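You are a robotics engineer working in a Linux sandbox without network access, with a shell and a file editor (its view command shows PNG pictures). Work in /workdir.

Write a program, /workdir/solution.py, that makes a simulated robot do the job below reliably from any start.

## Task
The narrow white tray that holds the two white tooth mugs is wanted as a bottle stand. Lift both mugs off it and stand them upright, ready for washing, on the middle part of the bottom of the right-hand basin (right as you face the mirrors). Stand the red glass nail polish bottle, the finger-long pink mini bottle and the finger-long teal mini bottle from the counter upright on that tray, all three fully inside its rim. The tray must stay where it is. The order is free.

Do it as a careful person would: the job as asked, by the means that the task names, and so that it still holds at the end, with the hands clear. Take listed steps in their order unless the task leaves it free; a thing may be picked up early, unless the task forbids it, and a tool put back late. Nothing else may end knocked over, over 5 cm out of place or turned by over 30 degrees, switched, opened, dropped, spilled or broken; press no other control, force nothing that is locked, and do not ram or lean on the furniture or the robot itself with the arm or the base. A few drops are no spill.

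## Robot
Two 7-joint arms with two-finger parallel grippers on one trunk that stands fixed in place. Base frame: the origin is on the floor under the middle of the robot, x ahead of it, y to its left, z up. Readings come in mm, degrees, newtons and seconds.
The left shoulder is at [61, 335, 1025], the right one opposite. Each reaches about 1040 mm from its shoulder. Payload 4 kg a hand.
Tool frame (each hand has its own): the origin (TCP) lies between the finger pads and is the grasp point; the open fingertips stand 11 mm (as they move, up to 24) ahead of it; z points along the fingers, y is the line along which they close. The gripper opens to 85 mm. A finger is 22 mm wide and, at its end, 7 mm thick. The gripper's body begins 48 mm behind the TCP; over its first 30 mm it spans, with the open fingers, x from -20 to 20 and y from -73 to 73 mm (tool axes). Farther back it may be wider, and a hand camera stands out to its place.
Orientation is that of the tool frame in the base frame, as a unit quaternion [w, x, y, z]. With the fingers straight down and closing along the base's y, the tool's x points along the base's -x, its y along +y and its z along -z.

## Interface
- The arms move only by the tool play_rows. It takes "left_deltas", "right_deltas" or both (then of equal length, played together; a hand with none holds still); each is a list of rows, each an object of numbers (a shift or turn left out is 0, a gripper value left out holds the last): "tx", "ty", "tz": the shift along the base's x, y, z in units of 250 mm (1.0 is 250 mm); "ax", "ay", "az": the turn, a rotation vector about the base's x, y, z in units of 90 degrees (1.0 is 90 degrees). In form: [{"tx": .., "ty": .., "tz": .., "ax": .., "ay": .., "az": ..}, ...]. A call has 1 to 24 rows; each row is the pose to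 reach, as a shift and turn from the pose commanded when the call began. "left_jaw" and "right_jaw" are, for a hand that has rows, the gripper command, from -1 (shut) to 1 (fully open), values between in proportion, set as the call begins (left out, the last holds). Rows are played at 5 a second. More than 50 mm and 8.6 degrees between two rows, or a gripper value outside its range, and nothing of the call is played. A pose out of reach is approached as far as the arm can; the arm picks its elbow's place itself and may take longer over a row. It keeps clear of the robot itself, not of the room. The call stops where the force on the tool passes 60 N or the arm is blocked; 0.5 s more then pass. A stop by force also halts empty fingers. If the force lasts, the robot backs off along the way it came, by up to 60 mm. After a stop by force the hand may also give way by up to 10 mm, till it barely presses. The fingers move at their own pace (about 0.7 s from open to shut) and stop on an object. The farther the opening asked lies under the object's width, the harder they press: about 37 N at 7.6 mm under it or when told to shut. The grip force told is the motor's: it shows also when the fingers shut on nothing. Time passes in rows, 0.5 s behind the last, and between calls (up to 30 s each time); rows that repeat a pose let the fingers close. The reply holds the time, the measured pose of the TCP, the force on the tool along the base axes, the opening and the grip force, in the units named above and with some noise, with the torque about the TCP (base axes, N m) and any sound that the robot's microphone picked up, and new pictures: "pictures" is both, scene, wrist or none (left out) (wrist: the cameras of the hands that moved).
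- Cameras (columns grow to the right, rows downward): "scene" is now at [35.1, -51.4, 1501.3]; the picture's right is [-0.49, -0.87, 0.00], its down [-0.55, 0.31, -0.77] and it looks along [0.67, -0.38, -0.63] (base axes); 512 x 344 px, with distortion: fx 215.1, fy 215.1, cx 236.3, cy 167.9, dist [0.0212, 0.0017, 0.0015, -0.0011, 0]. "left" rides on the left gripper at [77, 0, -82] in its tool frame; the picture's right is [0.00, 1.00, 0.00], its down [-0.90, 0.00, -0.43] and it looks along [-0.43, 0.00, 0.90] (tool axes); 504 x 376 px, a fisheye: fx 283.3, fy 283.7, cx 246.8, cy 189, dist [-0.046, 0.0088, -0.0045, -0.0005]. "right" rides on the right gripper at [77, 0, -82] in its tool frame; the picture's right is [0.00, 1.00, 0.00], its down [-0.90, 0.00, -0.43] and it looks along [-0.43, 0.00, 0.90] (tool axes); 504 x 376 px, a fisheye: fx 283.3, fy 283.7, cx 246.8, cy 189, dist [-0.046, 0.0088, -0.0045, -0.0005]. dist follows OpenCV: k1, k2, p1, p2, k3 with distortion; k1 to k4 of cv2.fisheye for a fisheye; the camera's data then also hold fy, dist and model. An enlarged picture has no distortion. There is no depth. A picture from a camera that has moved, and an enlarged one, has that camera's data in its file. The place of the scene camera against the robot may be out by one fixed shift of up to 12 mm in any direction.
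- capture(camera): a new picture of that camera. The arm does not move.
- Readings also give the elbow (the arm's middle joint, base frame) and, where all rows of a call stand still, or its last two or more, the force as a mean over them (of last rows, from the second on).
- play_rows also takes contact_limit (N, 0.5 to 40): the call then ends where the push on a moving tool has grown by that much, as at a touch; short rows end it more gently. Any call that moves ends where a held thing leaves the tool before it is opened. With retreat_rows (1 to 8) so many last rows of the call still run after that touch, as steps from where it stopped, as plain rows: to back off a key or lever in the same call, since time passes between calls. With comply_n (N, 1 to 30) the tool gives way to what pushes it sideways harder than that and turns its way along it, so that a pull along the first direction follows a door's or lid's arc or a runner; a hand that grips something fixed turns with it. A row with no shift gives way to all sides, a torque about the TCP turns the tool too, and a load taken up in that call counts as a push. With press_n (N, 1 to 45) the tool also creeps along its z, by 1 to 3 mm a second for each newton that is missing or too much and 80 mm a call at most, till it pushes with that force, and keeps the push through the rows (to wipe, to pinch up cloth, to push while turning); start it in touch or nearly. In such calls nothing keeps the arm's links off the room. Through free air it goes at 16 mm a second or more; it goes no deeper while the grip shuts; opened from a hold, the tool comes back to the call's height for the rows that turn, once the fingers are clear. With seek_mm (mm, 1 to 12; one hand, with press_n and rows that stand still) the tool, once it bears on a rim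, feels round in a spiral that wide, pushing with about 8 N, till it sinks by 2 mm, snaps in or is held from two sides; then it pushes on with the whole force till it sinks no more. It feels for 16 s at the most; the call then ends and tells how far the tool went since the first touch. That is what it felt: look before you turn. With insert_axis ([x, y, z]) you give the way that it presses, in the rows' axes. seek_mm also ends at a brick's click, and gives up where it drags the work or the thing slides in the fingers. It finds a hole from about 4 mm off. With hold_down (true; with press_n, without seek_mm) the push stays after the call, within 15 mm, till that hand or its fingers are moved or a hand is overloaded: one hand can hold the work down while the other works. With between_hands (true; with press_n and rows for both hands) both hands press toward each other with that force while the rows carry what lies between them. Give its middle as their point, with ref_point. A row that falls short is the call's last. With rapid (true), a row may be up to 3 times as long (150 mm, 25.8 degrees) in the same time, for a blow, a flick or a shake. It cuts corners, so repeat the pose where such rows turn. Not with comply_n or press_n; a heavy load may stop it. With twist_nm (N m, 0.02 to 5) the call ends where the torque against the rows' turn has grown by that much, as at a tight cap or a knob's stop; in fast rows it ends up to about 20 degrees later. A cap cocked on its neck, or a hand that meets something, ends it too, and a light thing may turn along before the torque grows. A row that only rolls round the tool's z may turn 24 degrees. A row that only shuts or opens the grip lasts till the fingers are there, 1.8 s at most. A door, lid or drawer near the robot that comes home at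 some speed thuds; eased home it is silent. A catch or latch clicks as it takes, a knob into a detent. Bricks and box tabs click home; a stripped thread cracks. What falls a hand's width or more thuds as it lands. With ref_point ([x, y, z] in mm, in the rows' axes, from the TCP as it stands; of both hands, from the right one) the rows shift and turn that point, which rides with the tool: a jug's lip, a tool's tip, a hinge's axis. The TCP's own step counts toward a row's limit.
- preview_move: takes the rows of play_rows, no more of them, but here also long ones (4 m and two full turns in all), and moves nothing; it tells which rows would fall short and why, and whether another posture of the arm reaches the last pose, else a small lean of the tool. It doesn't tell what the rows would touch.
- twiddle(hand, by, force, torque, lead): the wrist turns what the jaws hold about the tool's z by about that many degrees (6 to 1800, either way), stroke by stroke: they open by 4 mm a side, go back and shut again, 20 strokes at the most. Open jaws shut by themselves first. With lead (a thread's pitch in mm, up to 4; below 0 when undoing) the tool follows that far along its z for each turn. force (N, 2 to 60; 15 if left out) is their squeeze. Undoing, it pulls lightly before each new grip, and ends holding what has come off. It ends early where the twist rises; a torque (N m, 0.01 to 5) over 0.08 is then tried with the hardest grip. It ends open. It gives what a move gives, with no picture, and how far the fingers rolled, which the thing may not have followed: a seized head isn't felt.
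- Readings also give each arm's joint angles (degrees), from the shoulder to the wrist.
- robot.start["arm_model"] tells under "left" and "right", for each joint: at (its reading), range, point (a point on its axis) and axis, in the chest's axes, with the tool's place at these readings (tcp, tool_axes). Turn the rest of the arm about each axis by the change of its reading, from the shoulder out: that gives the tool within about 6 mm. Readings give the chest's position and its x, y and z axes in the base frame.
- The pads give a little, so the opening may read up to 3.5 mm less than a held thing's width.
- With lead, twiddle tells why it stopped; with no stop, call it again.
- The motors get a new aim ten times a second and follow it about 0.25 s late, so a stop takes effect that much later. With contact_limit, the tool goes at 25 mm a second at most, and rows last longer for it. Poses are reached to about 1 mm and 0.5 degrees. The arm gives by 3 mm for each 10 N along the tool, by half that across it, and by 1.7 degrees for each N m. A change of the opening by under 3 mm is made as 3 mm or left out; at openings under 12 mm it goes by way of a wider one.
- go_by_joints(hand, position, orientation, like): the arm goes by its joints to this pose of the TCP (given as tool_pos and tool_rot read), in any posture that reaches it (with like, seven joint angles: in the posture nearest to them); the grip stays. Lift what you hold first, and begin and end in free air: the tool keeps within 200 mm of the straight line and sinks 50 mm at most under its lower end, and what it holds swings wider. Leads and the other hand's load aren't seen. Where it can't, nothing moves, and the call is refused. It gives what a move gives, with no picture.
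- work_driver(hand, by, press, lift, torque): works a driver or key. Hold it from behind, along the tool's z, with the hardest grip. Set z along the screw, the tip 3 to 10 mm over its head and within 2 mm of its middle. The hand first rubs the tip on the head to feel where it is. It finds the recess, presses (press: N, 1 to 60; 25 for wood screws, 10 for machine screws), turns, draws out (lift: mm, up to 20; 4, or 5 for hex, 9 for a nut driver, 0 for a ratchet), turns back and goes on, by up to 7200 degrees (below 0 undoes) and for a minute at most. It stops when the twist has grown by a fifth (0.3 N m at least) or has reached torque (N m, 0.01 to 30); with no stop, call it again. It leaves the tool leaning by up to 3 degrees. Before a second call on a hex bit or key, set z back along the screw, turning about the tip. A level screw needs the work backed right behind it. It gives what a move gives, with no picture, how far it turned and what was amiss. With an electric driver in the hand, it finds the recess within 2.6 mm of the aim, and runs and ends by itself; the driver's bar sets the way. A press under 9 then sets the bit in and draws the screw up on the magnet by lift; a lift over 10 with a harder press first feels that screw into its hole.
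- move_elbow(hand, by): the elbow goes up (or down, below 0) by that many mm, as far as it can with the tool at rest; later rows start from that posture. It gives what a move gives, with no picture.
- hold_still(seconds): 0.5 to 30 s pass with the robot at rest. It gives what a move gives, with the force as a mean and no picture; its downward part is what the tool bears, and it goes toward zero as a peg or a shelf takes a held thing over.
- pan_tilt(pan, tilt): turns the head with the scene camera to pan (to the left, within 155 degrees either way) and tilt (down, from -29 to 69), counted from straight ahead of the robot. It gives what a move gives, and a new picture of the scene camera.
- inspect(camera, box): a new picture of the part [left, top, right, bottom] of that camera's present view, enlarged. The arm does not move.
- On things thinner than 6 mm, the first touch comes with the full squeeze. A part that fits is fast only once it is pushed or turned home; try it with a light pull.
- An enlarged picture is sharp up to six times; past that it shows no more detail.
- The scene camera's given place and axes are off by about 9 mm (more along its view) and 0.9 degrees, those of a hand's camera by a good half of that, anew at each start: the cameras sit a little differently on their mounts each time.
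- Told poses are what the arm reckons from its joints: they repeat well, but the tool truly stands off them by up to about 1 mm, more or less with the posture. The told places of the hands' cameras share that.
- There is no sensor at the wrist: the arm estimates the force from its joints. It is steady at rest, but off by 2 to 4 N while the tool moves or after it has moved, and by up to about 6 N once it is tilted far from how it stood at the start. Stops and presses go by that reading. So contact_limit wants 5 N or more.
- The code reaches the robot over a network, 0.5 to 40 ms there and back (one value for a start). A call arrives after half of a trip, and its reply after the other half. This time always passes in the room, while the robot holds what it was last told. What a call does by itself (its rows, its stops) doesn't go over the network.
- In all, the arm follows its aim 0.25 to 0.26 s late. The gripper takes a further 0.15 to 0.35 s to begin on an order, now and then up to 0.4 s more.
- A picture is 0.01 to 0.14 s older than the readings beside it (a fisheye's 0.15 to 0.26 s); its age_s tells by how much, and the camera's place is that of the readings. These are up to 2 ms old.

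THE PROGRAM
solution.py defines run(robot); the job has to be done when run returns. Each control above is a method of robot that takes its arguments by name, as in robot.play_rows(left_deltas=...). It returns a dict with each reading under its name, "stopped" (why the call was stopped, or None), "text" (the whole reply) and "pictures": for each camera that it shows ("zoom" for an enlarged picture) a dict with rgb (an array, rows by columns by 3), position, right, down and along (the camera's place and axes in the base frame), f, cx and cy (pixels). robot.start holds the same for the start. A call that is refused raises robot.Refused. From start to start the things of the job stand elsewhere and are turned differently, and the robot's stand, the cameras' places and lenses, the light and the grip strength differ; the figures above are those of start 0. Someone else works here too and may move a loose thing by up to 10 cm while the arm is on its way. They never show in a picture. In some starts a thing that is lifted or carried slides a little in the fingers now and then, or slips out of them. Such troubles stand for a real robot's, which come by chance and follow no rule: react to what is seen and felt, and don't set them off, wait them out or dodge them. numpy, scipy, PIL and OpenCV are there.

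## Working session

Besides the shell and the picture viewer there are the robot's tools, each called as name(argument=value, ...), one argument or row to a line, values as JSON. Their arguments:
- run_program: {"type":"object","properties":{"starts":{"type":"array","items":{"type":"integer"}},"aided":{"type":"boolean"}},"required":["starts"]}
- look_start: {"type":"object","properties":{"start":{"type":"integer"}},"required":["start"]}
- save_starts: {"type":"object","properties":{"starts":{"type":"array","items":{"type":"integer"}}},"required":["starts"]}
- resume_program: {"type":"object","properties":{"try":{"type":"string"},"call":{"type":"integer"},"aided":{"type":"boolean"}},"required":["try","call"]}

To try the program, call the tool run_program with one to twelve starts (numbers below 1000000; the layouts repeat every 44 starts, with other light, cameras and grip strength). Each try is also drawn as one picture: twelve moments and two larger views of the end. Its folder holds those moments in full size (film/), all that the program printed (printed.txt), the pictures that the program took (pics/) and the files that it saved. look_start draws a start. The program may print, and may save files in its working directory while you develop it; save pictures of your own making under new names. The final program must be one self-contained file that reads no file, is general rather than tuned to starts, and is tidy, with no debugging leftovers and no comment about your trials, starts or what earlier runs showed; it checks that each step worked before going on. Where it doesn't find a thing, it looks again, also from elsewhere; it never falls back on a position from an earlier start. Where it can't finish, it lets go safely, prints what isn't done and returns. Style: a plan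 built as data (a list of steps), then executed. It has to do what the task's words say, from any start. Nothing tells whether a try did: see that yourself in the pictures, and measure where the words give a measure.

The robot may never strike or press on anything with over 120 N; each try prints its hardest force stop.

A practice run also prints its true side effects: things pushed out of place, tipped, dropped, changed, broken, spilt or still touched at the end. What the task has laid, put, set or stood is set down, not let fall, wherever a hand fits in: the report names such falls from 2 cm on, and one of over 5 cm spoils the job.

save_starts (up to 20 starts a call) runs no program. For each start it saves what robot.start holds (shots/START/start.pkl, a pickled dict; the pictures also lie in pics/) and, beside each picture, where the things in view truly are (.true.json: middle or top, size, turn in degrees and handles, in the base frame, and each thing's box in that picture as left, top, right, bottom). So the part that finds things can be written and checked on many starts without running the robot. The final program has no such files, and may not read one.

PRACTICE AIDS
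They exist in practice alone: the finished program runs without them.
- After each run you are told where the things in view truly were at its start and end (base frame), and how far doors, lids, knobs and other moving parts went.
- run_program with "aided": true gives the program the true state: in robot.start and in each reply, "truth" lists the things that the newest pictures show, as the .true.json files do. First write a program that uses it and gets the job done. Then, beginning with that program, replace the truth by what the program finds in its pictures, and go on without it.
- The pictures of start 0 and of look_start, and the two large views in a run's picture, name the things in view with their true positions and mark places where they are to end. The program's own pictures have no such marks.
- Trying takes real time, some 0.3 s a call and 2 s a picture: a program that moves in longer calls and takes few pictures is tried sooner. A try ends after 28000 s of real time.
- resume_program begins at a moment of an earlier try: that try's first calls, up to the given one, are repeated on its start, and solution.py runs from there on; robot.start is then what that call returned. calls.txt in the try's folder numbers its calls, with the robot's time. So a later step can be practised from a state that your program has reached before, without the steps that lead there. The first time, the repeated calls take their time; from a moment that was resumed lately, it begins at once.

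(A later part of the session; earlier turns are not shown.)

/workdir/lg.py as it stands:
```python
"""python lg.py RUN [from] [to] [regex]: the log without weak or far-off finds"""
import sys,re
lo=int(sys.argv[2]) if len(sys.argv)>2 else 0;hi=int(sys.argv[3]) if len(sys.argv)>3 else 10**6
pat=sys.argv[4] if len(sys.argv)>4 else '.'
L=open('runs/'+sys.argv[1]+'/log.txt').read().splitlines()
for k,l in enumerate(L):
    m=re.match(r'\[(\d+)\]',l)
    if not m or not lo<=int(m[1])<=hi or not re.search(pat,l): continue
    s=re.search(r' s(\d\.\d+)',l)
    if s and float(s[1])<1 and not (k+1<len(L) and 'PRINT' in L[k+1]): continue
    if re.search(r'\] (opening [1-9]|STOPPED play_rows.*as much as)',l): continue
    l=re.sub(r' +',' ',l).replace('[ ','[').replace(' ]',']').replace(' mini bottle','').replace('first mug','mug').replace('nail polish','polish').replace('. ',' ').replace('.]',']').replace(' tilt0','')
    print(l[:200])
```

run_program(
  starts=[32,36,37,38,39,40,41,42,43],
  aided=true,
)

```text
start 32: the program ran to its end; ended at 387 s after 213 calls; force stops 0; side effects: none; picture: runs/025_start32/film.png
truly, at the start (base frame, mm): tooth mug middle [632.0, 635.0, 967.0], turned -138.0 degrees; far basin top [549.0, 387.0, 827.0], turned -135.0 degrees; tooth mug middle [587.0, 685.0, 967.0], turned -138.0 degrees; nail polish middle [931.0, 100.0, 848.0], turned -63.0 degrees; mug tray middle [609.0, 661.0, 931.0], turned -138.0 degrees; mini body lotion bottle middle [733.0, 94.0, 859.0], turned -49.0 degrees; mug tray top [609.0, 661.0, 929.0], turned -138.0 degrees; mini shampoo bottle middle [858.0, 14.0, 859.0], turned 144.0 degrees; hand towel middle [531.0, 755.0, 1220.0], its own corners [[523.0, 806.0, 982.0],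 [587.0, 672.0, 995.0], [497.0, 843.0, 1235.0], [436.0, 711.0, 1240.0]], 8% lying open; cleaning rag middle [298.0, 623.0, 825.0], its own corners [[345.0, 701.0, 816.0], [236.0, 587.0, 816.0], [273.0, 552.0, 816.0], [369.0, 668.0, 816.0]], 53% lying open; far tap lever middle [687.0, 517.0, 1051.0], turned to -0.0 degrees (shut 0.0, open 25.0); far basin pop-up plug middle [576.0, 414.0, 843.0], slid to -9.0 (shut -9.0, open 3.0)
truly, at the end (base frame, mm): tooth mug middle [647.0, 328.0, 864.0], turned 155.0 degrees; far basin top [549.0, 387.0, 827.0], turned -135.0 degrees; tooth mug middle [563.0, 338.0, 864.0], turned 78.0 degrees; nail polish middle [605.0, 658.0, 964.0], turned -16.0 degrees; mug tray middle [609.0, 661.0, 931.0], turned -138.0 degrees; mini body lotion bottle middle [587.0, 701.0, 975.0], turned -18.0 degrees; mug tray top [609.0, 661.0, 929.0], turned -138.0 degrees; mini shampoo bottle middle [647.0, 632.0, 975.0], turned -149.0 degrees; big flush button middle [283.0, -632.0, 1044.0], slid to -0.0 (shut 0.0, open 5.0); near tap lever middle [198.0, 1006.0, 1051.0], turned to -0.0 degrees (shut 0.0, open 25.0); near basin pop-up plug middle [88.0, 902.0, 843.0], slid to -9.0 (shut -9.0, open 3.0); small flush button middle [169.0, -632.0, 1044.0], slid to -0.0 (shut 0.0, open 5.0); toilet roll middle [448.0, -575.0, 794.0], turned 0.0 degrees; cleaning rag middle [298.0, 623.0, 825.0], its own corners [[345.0, 701.0, 816.0], [236.0, 587.0, 816.0], [273.0, 552.0, 816.0], [369.0, 668.0, 816.0]], 53% lying open
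truly, parts that move: far tap lever turns from 0 (shut) to 25 (open) degrees: -0 at the start, -0 to -0 on the way, -0 at the end; far basin pop-up plug slides from -9 (shut) to 3 (open) mm: -9 at the start, -9 to -9 on the way, -9 at the end; near tap lever turns from 0 (shut) to 25 (open) degrees: -0 at the start, -0 to -0 on the way, -0 at the end; near basin pop-up plug slides from -9 (shut) to 3 (open) mm: -9 at the start, -9 to -9 on the way, -9 at the end; hand soap pump slides from 0 (shut) to 13 (open) mm: -0 at the start, -0 to -0 on the way, -0 at the end; hair dryer button slides from 0 (shut) to 2 (open) mm: -0 at the start, -0 to -0 on the way, -0 at the end; big flush button slides from 0 (shut) to 5 (open) mm: -0 at the start, -0 to -0 on the way, -0 at the end; small flush button slides from 0 (shut) to 5 (open) mm: -0 at the start, -0 to -0 on the way, -0 at the end
[213] Everything is in place.
calls 213 real 431s

start 36: the program ran to its end; ended at 408 s after 220 calls; force stops 0; side effects: none; picture: runs/025_start36/film.png
truly, at the start (base frame, mm): tooth mug middle [831.0, 217.0, 967.0], turned -19.0 degrees; far basin top [612.0, 35.0, 827.0], turned 180.0 degrees; tooth mug middle [810.0, 153.0, 967.0], turned -19.0 degrees; nail polish middle [552.0, -428.0, 848.0], turned -148.0 degrees; mug tray middle [820.0, 184.0, 931.0], turned -19.0 degrees; mini body lotion bottle middle [713.0, -462.0, 859.0], turned -153.0 degrees; mug tray top [820.0, 184.0, 929.0], turned -19.0 degrees; mini shampoo bottle middle [694.0, -368.0, 859.0], turned -145.0 degrees; far basin pop-up plug middle [650.0, 35.0, 843.0], slid to -9.0 (shut -9.0, open 3.0)
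truly, at the end (base frame, mm): tooth mug middle [579.0, -11.0, 864.0], turned -109.0 degrees; far basin top [612.0, 35.0, 827.0], turned 180.0 degrees; tooth mug middle [634.0, -74.0, 864.0], turned -58.0 degrees; nail polish middle [824.0, 225.0, 964.0], turned -104.0 degrees; mug tray middle [820.0, 184.0, 931.0], turned -19.0 degrees; mini body lotion bottle middle [828.0, 179.0, 975.0], turned -146.0 degrees; mug tray top [820.0, 184.0, 929.0], turned -19.0 degrees; mini shampoo bottle middle [796.0, 145.0, 975.0], turned 177.0 degrees; vacuum button middle [440.0, -950.0, 1220.0], slid to -0.0 (shut 0.0, open 2.0); vacuum filter middle [440.0, -1002.0, 1298.0], turned 180.0 degrees
truly, parts that move: far basin pop-up plug slides from -9 (shut) to 3 (open) mm: -9 at the start, -9 to -9 on the way, -9 at the end; far tap lever turns from 0 (shut) to 25 (open) degrees: -0 at the start, -0 to -0 on the way, -0 at the end; mirror door turns from 0 (shut) to 100 (open) degrees: 0 at the start, 0 to 0 on the way, 0 at the end; hair dryer button slides from 0 (shut) to 2 (open) mm: -0 at the start, -0 to -0 on the way, -0 at the end; vacuum button slides from 0 (shut) to 2 (open) mm: -0 at the start, -0 to -0 on the way, -0 at the end
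[220] Everything is in place.
calls 220 real 414s

start 37: the program ran to its end; ended at 426 s after 242 calls; force stops 0; side effects: travel bottle tipped; picture: runs/025_start37/film.png
truly, at the start (base frame, mm): tooth mug middle [845.0, -192.0, 967.0], turned -178.0 degrees; far basin top [612.0, -265.0, 827.0], turned 180.0 degrees; tooth mug middle [843.0, -125.0, 967.0], turned -178.0 degrees; nail polish middle [564.0, -744.0, 848.0], turned 64.0 degrees; mug tray middle [844.0, -157.0, 931.0], turned -178.0 degrees; mini body lotion bottle middle [629.0, -583.0, 859.0], turned 98.0 degrees; mug tray top [844.0, -157.0, 929.0], turned -178.0 degrees; mini shampoo bottle middle [628.0, -689.0, 859.0], turned 25.0 degrees; near basin pop-up plug middle [650.0, 425.0, 843.0], slid to -9.0 (shut -9.0, open 3.0); far basin pop-up plug middle [650.0, -265.0, 843.0], slid to -9.0 (shut -9.0, open 3.0); squeegee middle [853.0, -472.0, 1016.0], turned -172.0 degrees; far tap lever middle [801.0, -270.0, 1051.0], turned to -0.0 degrees (shut 0.0, open 25.0)
truly, at the end (base frame, mm): tooth mug middle [644.0, -374.0, 864.0], turned 139.0 degrees; far basin top [612.0, -265.0, 827.0], turned 180.0 degrees; tooth mug middle [586.0, -312.0, 864.0], turned 67.0 degrees; nail polish middle [858.0, -202.0, 964.0], turned 65.0 degrees; mug tray middle [844.0, -157.0, 931.0], turned -178.0 degrees; mini body lotion bottle middle [587.0, -592.0, 828.0], turned 86.0 degrees; mug tray top [844.0, -157.0, 929.0], turned -178.0 degrees; mini shampoo bottle middle [837.0, -159.0, 975.0], turned 105.0 degrees
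truly, parts that move: near basin pop-up plug slides from -9 (shut) to 3 (open) mm: -9 at the start, -9 to -9 on the way, -9 at the end; far basin pop-up plug slides from -9 (shut) to 3 (open) mm: -9 at the start, -9 to -9 on the way, -9 at the end; far tap lever turns from 0 (shut) to 25 (open) degrees: -0 at the start, -0 to -0 on the way, -0 at the end; mirror door turns from 0 (shut) to 100 (open) degrees: 0 at the start, 0 to 0 on the way, 0 at the end; hair dryer button slides from 0 (shut) to 2 (open) mm: -0 at the start, -0 to -0 on the way, -0 at the end
[140] the pink mini bottle has slipped out of the fingers
[242] Not in place: pink mini bottle
calls 242 real 452s

start 38: the program ran to its end; ended at 401 s after 216 calls; force stops 0; side effects: none; picture: runs/025_start38/film.png
truly, at the start (base frame, mm): tooth mug middle [857.0, -48.0, 967.0], turned -87.0 degrees; far basin top [612.0, -165.0, 827.0], turned 180.0 degrees; tooth mug middle [790.0, -52.0, 967.0], turned -87.0 degrees; nail polish middle [648.0, -701.0, 848.0], turned -20.0 degrees; mug tray middle [822.0, -50.0, 931.0], turned -87.0 degrees; mini body lotion bottle middle [699.0, -664.0, 859.0], turned -139.0 degrees; mini shampoo bottle middle [727.0, -585.0, 859.0], turned 42.0 degrees; near basin pop-up plug middle [650.0, 525.0, 843.0], slid to -9.0 (shut -9.0, open 3.0); near tap lever middle [801.0, 521.0, 1051.0], turned to -0.0 degrees (shut 0.0, open 25.0); far basin pop-up plug middle [650.0, -165.0, 843.0], slid to -9.0 (shut -9.0, open 3.0)
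truly, at the end (base frame, mm): tooth mug middle [583.0, -209.0, 864.0], turned -178.0 degrees; far basin top [612.0, -165.0, 827.0], turned 180.0 degrees; tooth mug middle [640.0, -272.0, 864.0], turned -116.0 degrees; nail polish middle [823.0, -42.0, 964.0], turned 73.0 degrees; mug tray middle [822.0, -50.0, 931.0], turned -87.0 degrees; mini body lotion bottle middle [872.0, -58.0, 975.0], turned -45.0 degrees; mug tray top [822.0, -50.0, 929.0], turned -87.0 degrees; mini shampoo bottle middle [779.0, -64.0, 975.0], turned 145.0 degrees
truly, parts that move: near basin pop-up plug slides from -9 (shut) to 3 (open) mm: -9 at the start, -9 to -9 on the way, -9 at the end; near tap lever turns from 0 (shut) to 25 (open) degrees: -0 at the start, -0 to -0 on the way, -0 at the end; far basin pop-up plug slides from -9 (shut) to 3 (open) mm: -9 at the start, -9 to -9 on the way, -9 at the end; far tap lever turns from 0 (shut) to 25 (open) degrees: -0 at the start, -0 to -0 on the way, -0 at the end; mirror door turns from 0 (shut) to 100 (open) degrees: 0 at the start, 0 to 0 on the way, 0 at the end; hair dryer button slides from 0 (shut) to 2 (open) mm: -0 at the start, -0 to -0 on the way, -0 at the end; hand soap pump slides from 0 (shut) to 13 (open) mm: -0 at the start, -0 to -0 on the way, -0 at the end
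[216] Everything is in place.
calls 216 real 393s

start 39: the program ran to its end; ended at 459 s after 245 calls; force stops 0; side effects: none; picture: runs/025_start39/film.png
truly, at the start (base frame, mm): tooth mug middle [807.0, 36.0, 967.0], turned -1.0 degrees; far basin top [612.0, -165.0, 827.0], turned 180.0 degrees; tooth mug middle [805.0, -31.0, 967.0], turned -1.0 degrees; nail polish middle [704.0, -697.0, 848.0], turned 16.0 degrees; mug tray middle [806.0, 1.0, 931.0], turned -1.0 degrees; mini body lotion bottle middle [584.0, -495.0, 859.0], turned 91.0 degrees; mug tray top [806.0, 1.0, 929.0], turned -1.0 degrees; mini shampoo bottle middle [700.0, -543.0, 859.0], turned -168.0 degrees; near basin pop-up plug middle [650.0, 525.0, 843.0], slid to -9.0 (shut -9.0, open 3.0); near tap lever middle [801.0, 521.0, 1051.0], turned to -0.0 degrees (shut 0.0, open 25.0)
truly, at the end (base frame, mm): tooth mug middle [586.0, -211.0, 864.0], turned -72.0 degrees; far basin top [612.0, -165.0, 827.0], turned 180.0 degrees; tooth mug middle [642.0, -274.0, 864.0], turned -92.0 degrees; nail polish middle [817.0, 44.0, 964.0], turned 63.0 degrees; mug tray middle [806.0, 1.0, 931.0], turned -1.0 degrees; mini body lotion bottle middle [815.0, -48.0, 975.0], turned 28.0 degrees; mug tray top [806.0, 1.0, 929.0], turned -1.0 degrees; mini shampoo bottle middle [795.0, -1.0, 975.0], turned 178.0 degrees
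truly, parts that move: near basin pop-up plug slides from -9 (shut) to 3 (open) mm: -9 at the start, -9 to -9 on the way, -9 at the end; near tap lever turns from 0 (shut) to 25 (open) degrees: -0 at the start, -0 to -0 on the way, -0 at the end; far tap lever turns from 0 (shut) to 25 (open) degrees: -0 at the start, -0 to -0 on the way, -0 at the end; far basin pop-up plug slides from -9 (shut) to 3 (open) mm: -9 at the start, -9 to -9 on the way, -9 at the end; mirror door turns from 0 (shut) to 100 (open) degrees: 0 at the start, 0 to 0 on the way, 0 at the end; hair dryer button slides from 0 (shut) to 2 (open) mm: -0 at the start, -0 to -0 on the way, -0 at the end
[70] the second mug can't be got at
[245] Everything is in place.
calls 245 real 456s

start 40: the program ran to its end; ended at 514 s after 293 calls; force stops 0; side effects: none; picture: runs/025_start40/film.png
truly, at the start (base frame, mm): tooth mug middle [946.0, 173.0, 967.0], turned -39.0 degrees; far basin top [712.0, -65.0, 827.0], turned -180.0 degrees; tooth mug middle [904.0, 121.0, 967.0], turned -38.0 degrees; nail polish middle [770.0, -580.0, 848.0], turned 74.0 degrees; mug tray middle [922.0, 146.0, 931.0], turned -38.0 degrees; mini body lotion bottle middle [634.0, -383.0, 859.0], turned -8.0 degrees; mug tray top [922.0, 146.0, 929.0], turned -38.0 degrees; mini shampoo bottle middle [715.0, -553.0, 859.0], turned 122.0 degrees; near basin pop-up plug middle [750.0, 625.0, 843.0], slid to -9.0 (shut -9.0, open 3.0)
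truly, at the end (base frame, mm): tooth mug middle [686.0, -110.0, 864.0], turned -109.0 degrees; far basin top [712.0, -65.0, 827.0], turned -180.0 degrees; tooth mug middle [743.0, -174.0, 864.0], turned -81.0 degrees; nail polish middle [927.0, 144.0, 964.0], turned -124.0 degrees; mug tray middle [923.0, 146.0, 931.0], turned -38.0 degrees; mini body lotion bottle middle [945.0, 190.0, 975.0], turned 33.0 degrees; mug tray top [923.0, 146.0, 929.0], turned -38.0 degrees; mini shampoo bottle middle [887.0, 118.0, 975.0], turned 114.0 degrees
truly, parts that move: near basin pop-up plug slides from -9 (shut) to 3 (open) mm: -9 at the start, -9 to -9 on the way, -9 at the end; far tap lever turns from 0 (shut) to 25 (open) degrees: -0 at the start, -0 to -0 on the way, -0 at the end; far basin pop-up plug slides from -9 (shut) to 3 (open) mm: -9 at the start, -9 to -9 on the way, -9 at the end; mirror door turns from 0 (shut) to 100 (open) degrees: 0 at the start, 0 to 0 on the way, 0 at the end; near tap lever turns from 0 (shut) to 25 (open) degrees: -0 at the start, -0 to -0 on the way, -0 at the end; hair dryer button slides from 0 (shut) to 2 (open) mm: -0 at the start, -0 to -0 on the way, -0 at the end
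[293] Everything is in place.
calls 293 real 491s

start 41: the program ran to its end; ended at 376 s after 221 calls; force stops 0; side effects: none; picture: runs/025_start41/film.png
truly, at the start (base frame, mm): tooth mug middle [797.0, 70.0, 967.0], turned 22.0 degrees; far basin top [612.0, -165.0, 827.0], turned 180.0 degrees; tooth mug middle [822.0, 8.0, 967.0], turned 22.0 degrees; nail polish middle [675.0, -595.0, 848.0], turned -134.0 degrees; mug tray middle [810.0, 38.0, 931.0], turned 22.0 degrees; mini body lotion bottle middle [629.0, -503.0, 859.0], turned 144.0 degrees; mug tray top [810.0, 38.0, 929.0], turned 22.0 degrees; mini shampoo bottle middle [620.0, -659.0, 859.0], turned -1.0 degrees; squeegee middle [853.0, -372.0, 1016.0], turned -172.0 degrees; near basin pop-up plug middle [650.0, 525.0, 843.0], slid to -9.0 (shut -9.0, open 3.0); far tap lever middle [801.0, -170.0, 1051.0], turned to -0.0 degrees (shut 0.0, open 25.0); far basin pop-up plug middle [650.0, -165.0, 843.0], slid to -9.0 (shut -9.0, open 3.0)
truly, at the end (base frame, mm): tooth mug middle [638.0, -279.0, 864.0], turned 12.0 degrees; far basin top [612.0, -165.0, 827.0], turned 180.0 degrees; tooth mug middle [582.0, -214.0, 864.0], turned -78.0 degrees; nail polish middle [820.0, 42.0, 964.0], turned 9.0 degrees; mug tray middle [810.0, 38.0, 931.0], turned 22.0 degrees; mini body lotion bottle middle [821.0, -7.0, 975.0], turned 116.0 degrees; mug tray top [810.0, 38.0, 929.0], turned 22.0 degrees; mini shampoo bottle middle [787.0, 78.0, 975.0], turned 111.0 degrees
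truly, parts that move: near basin pop-up plug slides from -9 (shut) to 3 (open) mm: -9 at the start, -9 to -9 on the way, -9 at the end; far tap lever turns from 0 (shut) to 25 (open) degrees: -0 at the start, -0 to -0 on the way, -0 at the end; far basin pop-up plug slides from -9 (shut) to 3 (open) mm: -9 at the start, -9 to -9 on the way, -9 at the end; mirror door turns from 0 (shut) to 100 (open) degrees: 0 at the start, 0 to 0 on the way, 0 at the end; hair dryer button slides from 0 (shut) to 2 (open) mm: -0 at the start, -0 to -0 on the way, -0 at the end; near tap lever turns from 0 (shut) to 25 (open) degrees: -0 at the start, -0 to -0 on the way, -0 at the end
[221] Everything is in place.
calls 221 real 413s

start 42: the program ran to its end; ended at 422 s after 211 calls; force stops 0; side effects: none; picture: runs/025_start42/film.png
truly, at the start (base frame, mm): tooth mug middle [836.0, -25.0, 967.0], turned -147.0 degrees; far basin top [612.0, -165.0, 827.0], turned 180.0 degrees; tooth mug middle [799.0, 31.0, 967.0], turned -147.0 degrees; nail polish middle [584.0, -503.0, 848.0], turned -161.0 degrees; mug tray middle [817.0, 5.0, 931.0], turned -147.0 degrees; mini body lotion bottle middle [612.0, -692.0, 859.0], turned 85.0 degrees; mug tray top [817.0, 5.0, 929.0], turned -147.0 degrees; mini shampoo bottle middle [559.0, -666.0, 859.0], turned 56.0 degrees; near basin pop-up plug middle [650.0, 525.0, 843.0], slid to -9.0 (shut -9.0, open 3.0); near tap lever middle [801.0, 521.0, 1051.0], turned to -0.0 degrees (shut 0.0, open 25.0); hand soap pump middle [818.0, 689.0, 1081.0], slid to -0.0 (shut 0.0, open 13.0); hand soap dispenser middle [822.0, 697.0, 992.0], turned -30.0 degrees; soap tray middle [822.0, 722.0, 931.0],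 turned 180.0 degrees
truly, at the end (base frame, mm): tooth mug middle [644.0, -273.0, 864.0], turned 121.0 degrees; far basin top [612.0, -165.0, 827.0], turned 180.0 degrees; tooth mug middle [588.0, -211.0, 864.0], turned 143.0 degrees; nail polish middle [802.0, 47.0, 964.0], turned -169.0 degrees; mug tray middle [817.0, 5.0, 931.0], turned -147.0 degrees; mini body lotion bottle middle [850.0, -29.0, 975.0], turned -144.0 degrees; mug tray top [817.0, 5.0, 929.0], turned -147.0 degrees; mini shampoo bottle middle [809.0, -1.0, 975.0], turned -163.0 degrees
truly, parts that move: near basin pop-up plug slides from -9 (shut) to 3 (open) mm: -9 at the start, -9 to -9 on the way, -9 at the end; near tap lever turns from 0 (shut) to 25 (open) degrees: -0 at the start, -0 to -0 on the way, -0 at the end; hand soap pump slides from 0 (shut) to 13 (open) mm: -0 at the start, -0 to -0 on the way, -0 at the end; far tap lever turns from 0 (shut) to 25 (open) degrees: -0 at the start, -0 to -0 on the way, -0 at the end; far basin pop-up plug slides from -9 (shut) to 3 (open) mm: -9 at the start, -9 to -9 on the way, -9 at the end; mirror door turns from 0 (shut) to 100 (open) degrees: 0 at the start, 0 to 0 on the way, 0 at the end; hair dryer button slides from 0 (shut) to 2 (open) mm: -0 at the start, -0 to -0 on the way, -0 at the end
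[211] Everything is in place.
calls 211 real 466s

start 43: the program ran to its end; ended at 406 s after 223 calls; force stops 0; side effects: none; picture: runs/025_start43/film.png
truly, at the start (base frame, mm): tooth mug middle [843.0, 84.0, 967.0], turned -82.0 degrees; far basin top [612.0, -115.0, 827.0], turned 180.0 degrees; tooth mug middle [776.0, 75.0, 967.0], turned -82.0 degrees; nail polish middle [535.0, -489.0, 848.0], turned 16.0 degrees; mug tray middle [808.0, 80.0, 931.0], turned -82.0 degrees; mini body lotion bottle middle [595.0, -445.0, 859.0], turned -22.0 degrees; mini shampoo bottle middle [714.0, -623.0, 859.0], turned -13.0 degrees; cleaning rag middle [602.0, 230.0, 825.0], its own corners [[690.0, 251.0, 816.0], [532.0, 248.0, 816.0], [534.0, 197.0, 816.0], [684.0, 211.0, 816.0]], 53% lying open; far basin pop-up plug middle [650.0, -115.0, 843.0], slid to -9.0 (shut -9.0, open 3.0); far tap lever middle [801.0, -120.0, 1051.0], turned to -0.0 degrees (shut 0.0, open 25.0); hand towel middle [859.0, 158.0, 1220.0], its own corners [[890.0, 199.0, 982.0], [831.0, 48.0, 1000.0], [897.0, 244.0, 1235.0], [761.0, 192.0, 1239.0]], 9% lying open
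truly, at the end (base frame, mm): tooth mug middle [583.0, -161.0, 864.0], turned -169.0 degrees; far basin top [612.0, -115.0, 827.0], turned 180.0 degrees; tooth mug middle [638.0, -223.0, 864.0], turned -162.0 degrees; nail polish middle [812.0, 74.0, 964.0], turned 34.0 degrees; mug tray middle [808.0, 80.0, 931.0], turned -82.0 degrees; mini body lotion bottle middle [854.0, 96.0, 975.0], turned -64.0 degrees; mini shampoo bottle middle [761.0, 83.0, 975.0], turned 75.0 degrees
truly, parts that move: far basin pop-up plug slides from -9 (shut) to 3 (open) mm: -9 at the start, -9 to -9 on the way, -9 at the end; far tap lever turns from 0 (shut) to 25 (open) degrees: -0 at the start, -0 to -0 on the way, -0 at the end; mirror door turns from 0 (shut) to 100 (open) degrees: 0 at the start, 0 to 0 on the way, 0 at the end; hair dryer button slides from 0 (shut) to 2 (open) mm: -0 at the start, -0 to -0 on the way, -0 at the end; near tap lever turns from 0 (shut) to 25 (open) degrees: -0 at the start, -0 to -0 on the way, -0 at the end; near basin pop-up plug slides from -9 (shut) to 3 (open) mm: -9 at the start, -9 to -9 on the way, -9 at the end
[223] Everything is in place.
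calls 223 real 436s
```

```bash
cd /workdir && export OMP_NUM_THREADS=1 OPENBLAS_NUM_THREADS=1 && python summ.py 025; python lg.py 025_start37 120 245 | cut -c1-190 | grep -v "stand mug\|in sight 1.00"; echo; python lg.py 025_start39 50 90 | cut -c1-190
```

```text
025_start32 margins [13, 11, 10] mugs [[28, -111], [-25, -45]] [] slides [('80', '-2.5 -0.  -5.2'), ('114', ' 5.4 -0.1  2.6'), ('118', '6.3 0.3 2.5')]
025_start36 margins [8, 12, 11] mugs [[-33, -46], [22, -109]] [] slides []
025_start37 margins [5, 'TILT', 14] mugs [[32, -109], [-26, -47]] [] slides []
025_start38 margins [10, 7, 9] mugs [[-29, -44], [28, -107]] [] slides []
025_start39 margins [7, 8, 10] mugs [[-26, -46], [30, -109]] [] slides []
025_start40 margins [13, 9, 10] mugs [[-26, -45], [31, -109]] [] slides []
025_start41 margins [7, 11, 11] mugs [[26, -114], [-30, -49]] [] slides []
025_start42 margins [7, 11, 11] mugs [[32, -108], [-24, -46]] [] slides []
025_start43 margins [11, 9, 11] mugs [[-29, -46], [26, -108]] [] slides []
[121] stand polish [244.1 62.6 929] e0.64 c0.91 s1.76 ERR [-1.3 -0.8 0]
[125] stand polish [243.1 61.4 929] e0.66 c0.94 s1.82 ERR [-2.2 -2 0]
[125] tray [229.9 105.9 929] -89.29 0.62 ERR [-1.6 -2.5 0] yaw -1.2
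[127] TAKE pink right sur9 t44u h60 c8.2 at[6.6 -332.2 908.4] empty[-23, -39, 47, -45, -78, 94] loaded[0, 0, 60, -31, -54, 125]
[129] stand teal [13.3 -423.9 813] e0.69 c0.91 s1.85 ERR [-0.9 -0.8 0]
[131] stand pink [14.6 -317.8 813] e0.57 c0.88 s1.63 ERR [-0.8 -0.8 0]
[134] stand pink [14.6 -317.6 813] e0.55 c0.90 s1.61 ERR [-0.8 -0.5 0]
[136] opening 0.00 -> 23.50 F [-4 -1.1 0.2] [6.1 -332.1 908.4]
[138] imprint 382 TRUE shift [-0.2 0.3 0.2] tilt 1
[139] STOPPED play_rows stopped in row 3 (right hand): the held thing left the tool; the commanded pose is now the measured one
[140] PRINT the pink has slipped out of the fingers
[150] stand polish [238.9 58.8 929] e0.64 c0.93 s1.78 ERR [-6.5 -4.6 0]
[156] stand teal [13.9 -423.6 813] e0.71 c0.81 s1.79 ERR [-0.3 -0.6 0]
[169] lie pink [19.5 -329.6 828.3] e0.65 c0.96 s1.82 ERR [0.2 -0.2 0.3] tilt90
[172] lie pink [18.6 -330.6 828.3] e0.69 c0.97 s1.89 ERR [-0.7 -1.3 0.3] tilt90
[176] stand polish [244.7 61.9 929] e0.63 c0.89 s1.74 ERR [-0.6 -1.5 0]
[176] tray [232.2 107 929] -90.95 0.61 ERR [0.7 -1.4 0] yaw -2.8
[176] SURVEY 52s {'first ': [28.0, -109.0, 827.0, 0], 'second': [-29.0, -48.0, 827.0, 0], 'nail p': [247.0, 60.0, 929.0, 0], 'teal m': [14.0, -424.0, 813.0, 0], 'pink m': [19.0, -331.0, 828.
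[176] PLAN 6s [('teal m', 0.0, -10.0)]
[179] stand polish [245 61.7 929] e0.64 c0.89 s1.75 ERR [-0.4 -1.7 0]
[179] tray [231.8 106.8 929] -92.16 0.60 ERR [0.3 -1.6 0] yaw -4.0
[181] TAKE teal right sur0 t38o h-110 c0.9 at[13.6 -423.7 868] empty[7, 18, 62, 7, 18, 142] loaded[0, 0, 60, 0, 0, 130]
[183] lie pink [19.7 -332 828.3] e0.30 c0.65 s1.00 ERR [0.4 -2.6 0.3] tilt90
[183] in sight 0.46 score 1.00 blended ERR [0.4 -2.6 0.3] tilt90
[185] stand teal [12.9 -425.2 813] e0.43 c0.69 s1.26 ERR [-1.3 -2.1 0]
[188] stand teal [12.3 -424.7 813] e0.43 c0.62 s1.19 ERR [-1.9 -1.6 0]
[190] opening 0.00 -> 29.20 F [-1.7 0.6 1.4] [11.7 -424.7 867.9]
[192] imprint 398 TRUE shift [-1.3 -0.9 -1.1] tilt 0
[196] held teal n398 shift [0 0 0] swivel 0.0 q0 0.91 w29.2 TRUE shift [-0.8 -1.1 -0.6] tilt 0 (est 0.1)
[200] held teal n398 shift [0 0 0] swivel 0.0 q0 0.87 w29.2 TRUE shift [-0.1 -1.6 -1.5] tilt 0 (est 0.1)
[201] stand polish [245 61.1 929] e0.55 c0.74 s1.49 ERR [-0.3 -2.2 0]
[205] held teal n398 shift [0 0 0] swivel 0.0 q0 0.78 w29.2 TRUE shift [0.1 -1.3 -1] tilt 0 (est 0.1)
[205] LEAVE teal [224.9 105 929] right sur0 t38o h-29 c6.2 at[225.2 104.8 983.9] empty[-35, 20, 51, -70, 39, 102] loaded[0, 0, 22, -100, 56, 71]
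[208] glide stopped in row 12 (right [-0.6 0.3 6.6] F [-2.3 0.2 -0.8] [12 62 -46 38 75 76 -71]
[213] stand teal [223.9 104.5 929] e0.62 c0.57 s1.46 ERR [-0.6 -1.9 0]
[221] in sight 0.97 score 2.01 blended ERR [-3.6 -1.1 0.5]
[221] stand polish [238.9 58.8 929] e0.66 c0.89 s1.78 ERR [-6.5 -4.6 0]
[221] stand teal [220.1 102.1 929] e0.57 c0.94 s1.68 ERR [-4.4 -4.3 0]
[221] stand teal [220.3 102 929] e0.57 c0.94 s1.68 ERR [-4.2 -4.4 0]
[227] lie pink [19.8 -329.7 828.3] e0.64 c0.98 s1.82 ERR [0.5 -0.1 0.3] tilt90
[231] stand polish [245.3 59.9 929] e0.65 c0.84 s1.73 ERR [-0.1 -3.5 0]
[231] stand teal [225 103 929] e0.64 c0.85 s1.72 ERR [0.6 -3.4 0]
[231] tray [232.6 104.7 929] -91.16 0.55 ERR [1.2 -3.7 0] yaw -3.0
[231] SURVEY 22s {'first ': [27.0, -109.0, 827.0, 0], 'second': [-30.0, -48.0, 827.0, 0], 'nail p': [247.0, 60.0, 929.0, 0], 'teal m': [226.0, 104.0, 929.0, 0], 'pink m': [20.0, -330.0, 828.
[231] PLAN 2s []
[235] lie pink [17.9 -330.8 828.3] e0.67 c0.97 s1.87 ERR [-1.4 -1.3 0.3] tilt90
[235] PLAN 2s []
[238] lie pink [17.9 -330.5 828.3] e0.64 c0.97 s1.82 ERR [-1.4 -1.1 0.3] tilt90
[238] PLAN 3s []
[241] lie pink [17.8 -331.1 828.3] e0.65 c0.97 s1.84 ERR [-1.5 -1.6 0.3] tilt90
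[241] PLAN 3s []
[242] PRINT Not in place: pink

[50] stand mug [29.1 -107 827] e0.64 c0.93 s1.79 ERR [-1 1.4 0.5]
[53] TAKE second mug left sur0 t46u h-40 c7.6 at[194.7 201.9 981] empty[-47, 40, 20, -95, 80, 40] loaded[0, 0, 22, -122, 26, 72]
[56] stand mug [212.9 181 929] e0.56 c0.93 s1.57 ERR [16.7 -20 -0.5]
[56] stand mug [214.3 179.5 929] e0.56 c0.93 s1.57 ERR [18.1 -21.5 -0.5]
[56] in sight 1.00 score 1.57 blended ERR [18.1 -21.5 -0.5]
[57] TAKE second mug left sur0 t38o h-10 c7.8 at[214.3 179.5 981] empty[-59, 10, 26, -118, 21, 51] loaded[0, 0, 22, -122, -26, 72]
[60] stand mug [194.5 200.8 929] e0.53 c0.91 s1.47 ERR [-1.7 -0.2 -0.5]
[60] stand mug [194.6 200.7 929] e0.53 c0.91 s1.47 ERR [-1.7 -0.3 -0.5]
[61] TAKE second mug left sur0 t46u h-40 c7.6 at[194.6 200.7 981] empty[-47, 40, 20, -95, 80, 40] loaded[0, 0, 22, -122, 26, 72]
[64] stand mug [219 174.7 929] e0.57 c0.93 s1.57 ERR [22.7 -26.3 -0.5]
[64] stand mug [222.5 177 929] e0.51 c0.93 s1.43 ERR [26.2 -24 -0.5]
[64] in sight 1.00 score 1.43 blended ERR [26.2 -24 -0.5]
[67] TAKE second mug right sur0 t38u h10 c6.2 at[222.5 177 981] empty[-59, -10, 26, -118, -21, 51] loaded[0, 0, 22, -113, -20, 71]
[70] stand mug [194 200.9 929] e0.61 c0.93 s1.70 ERR [-2.2 -0.1 -0.5]
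[70] PRINT the second mug can't be got at
[78] stand mug [29.6 -106.8 827] e0.72 c0.93 s1.99 ERR [-0.5 1.7 0.5]
[78] stand mug [194.8 201.9 929] e0.74 c0.93 s2.05 ERR [-1.5 1 -0.5]
[84] stand polish [89.5 -530.7 813] e0.65 c0.87 s1.75 ERR [-1.1 1 0]
[84] stand polish [89.7 -530.7 813] e0.67 c0.86 s1.77 ERR [-0.9 1 0]
[84] stand pink [-29.1 -328.8 813] e0.69 c0.85 s1.80 ERR [-0.4 0.5 0]
[84] stand teal [86.6 -377.2 813] e0.70 c0.88 s1.84 ERR [-0.6 0.5 0]
[84] stand teal [86.8 -377.1 813] e0.69 c0.90 s1.84 ERR [-0.3 0.6 0]
[84] SURVEY 14s {'first ': [29.0, -107.0, 827.0, 0], 'second': [194.0, 201.0, 929.0, 0], 'nail p': [90.0, -531.0, 813.0, 0], 'pink m': [-29.0, -329.0, 813.0, 0], 'teal m': [87.0, -377.0, 813
[84] PLAN 9s [('second', -26.0, -45.0), ('nail p', -43.0, 7.0), ('pink m', 46.0, 10.0), ('teal m', 0.0, -10.0)]
[86] TAKE second mug left sur0 t46o h-40 c8.0 at[194.2 201.4 981] empty[-47, 40, 20, -95, 80, 40] loaded[0, 0, 22, -122, 26, 72]
[89] stand mug [194.5 200.5 929] e0.66 c0.93 s1.82 ERR [-1.8 -0.4 -0.5]
```

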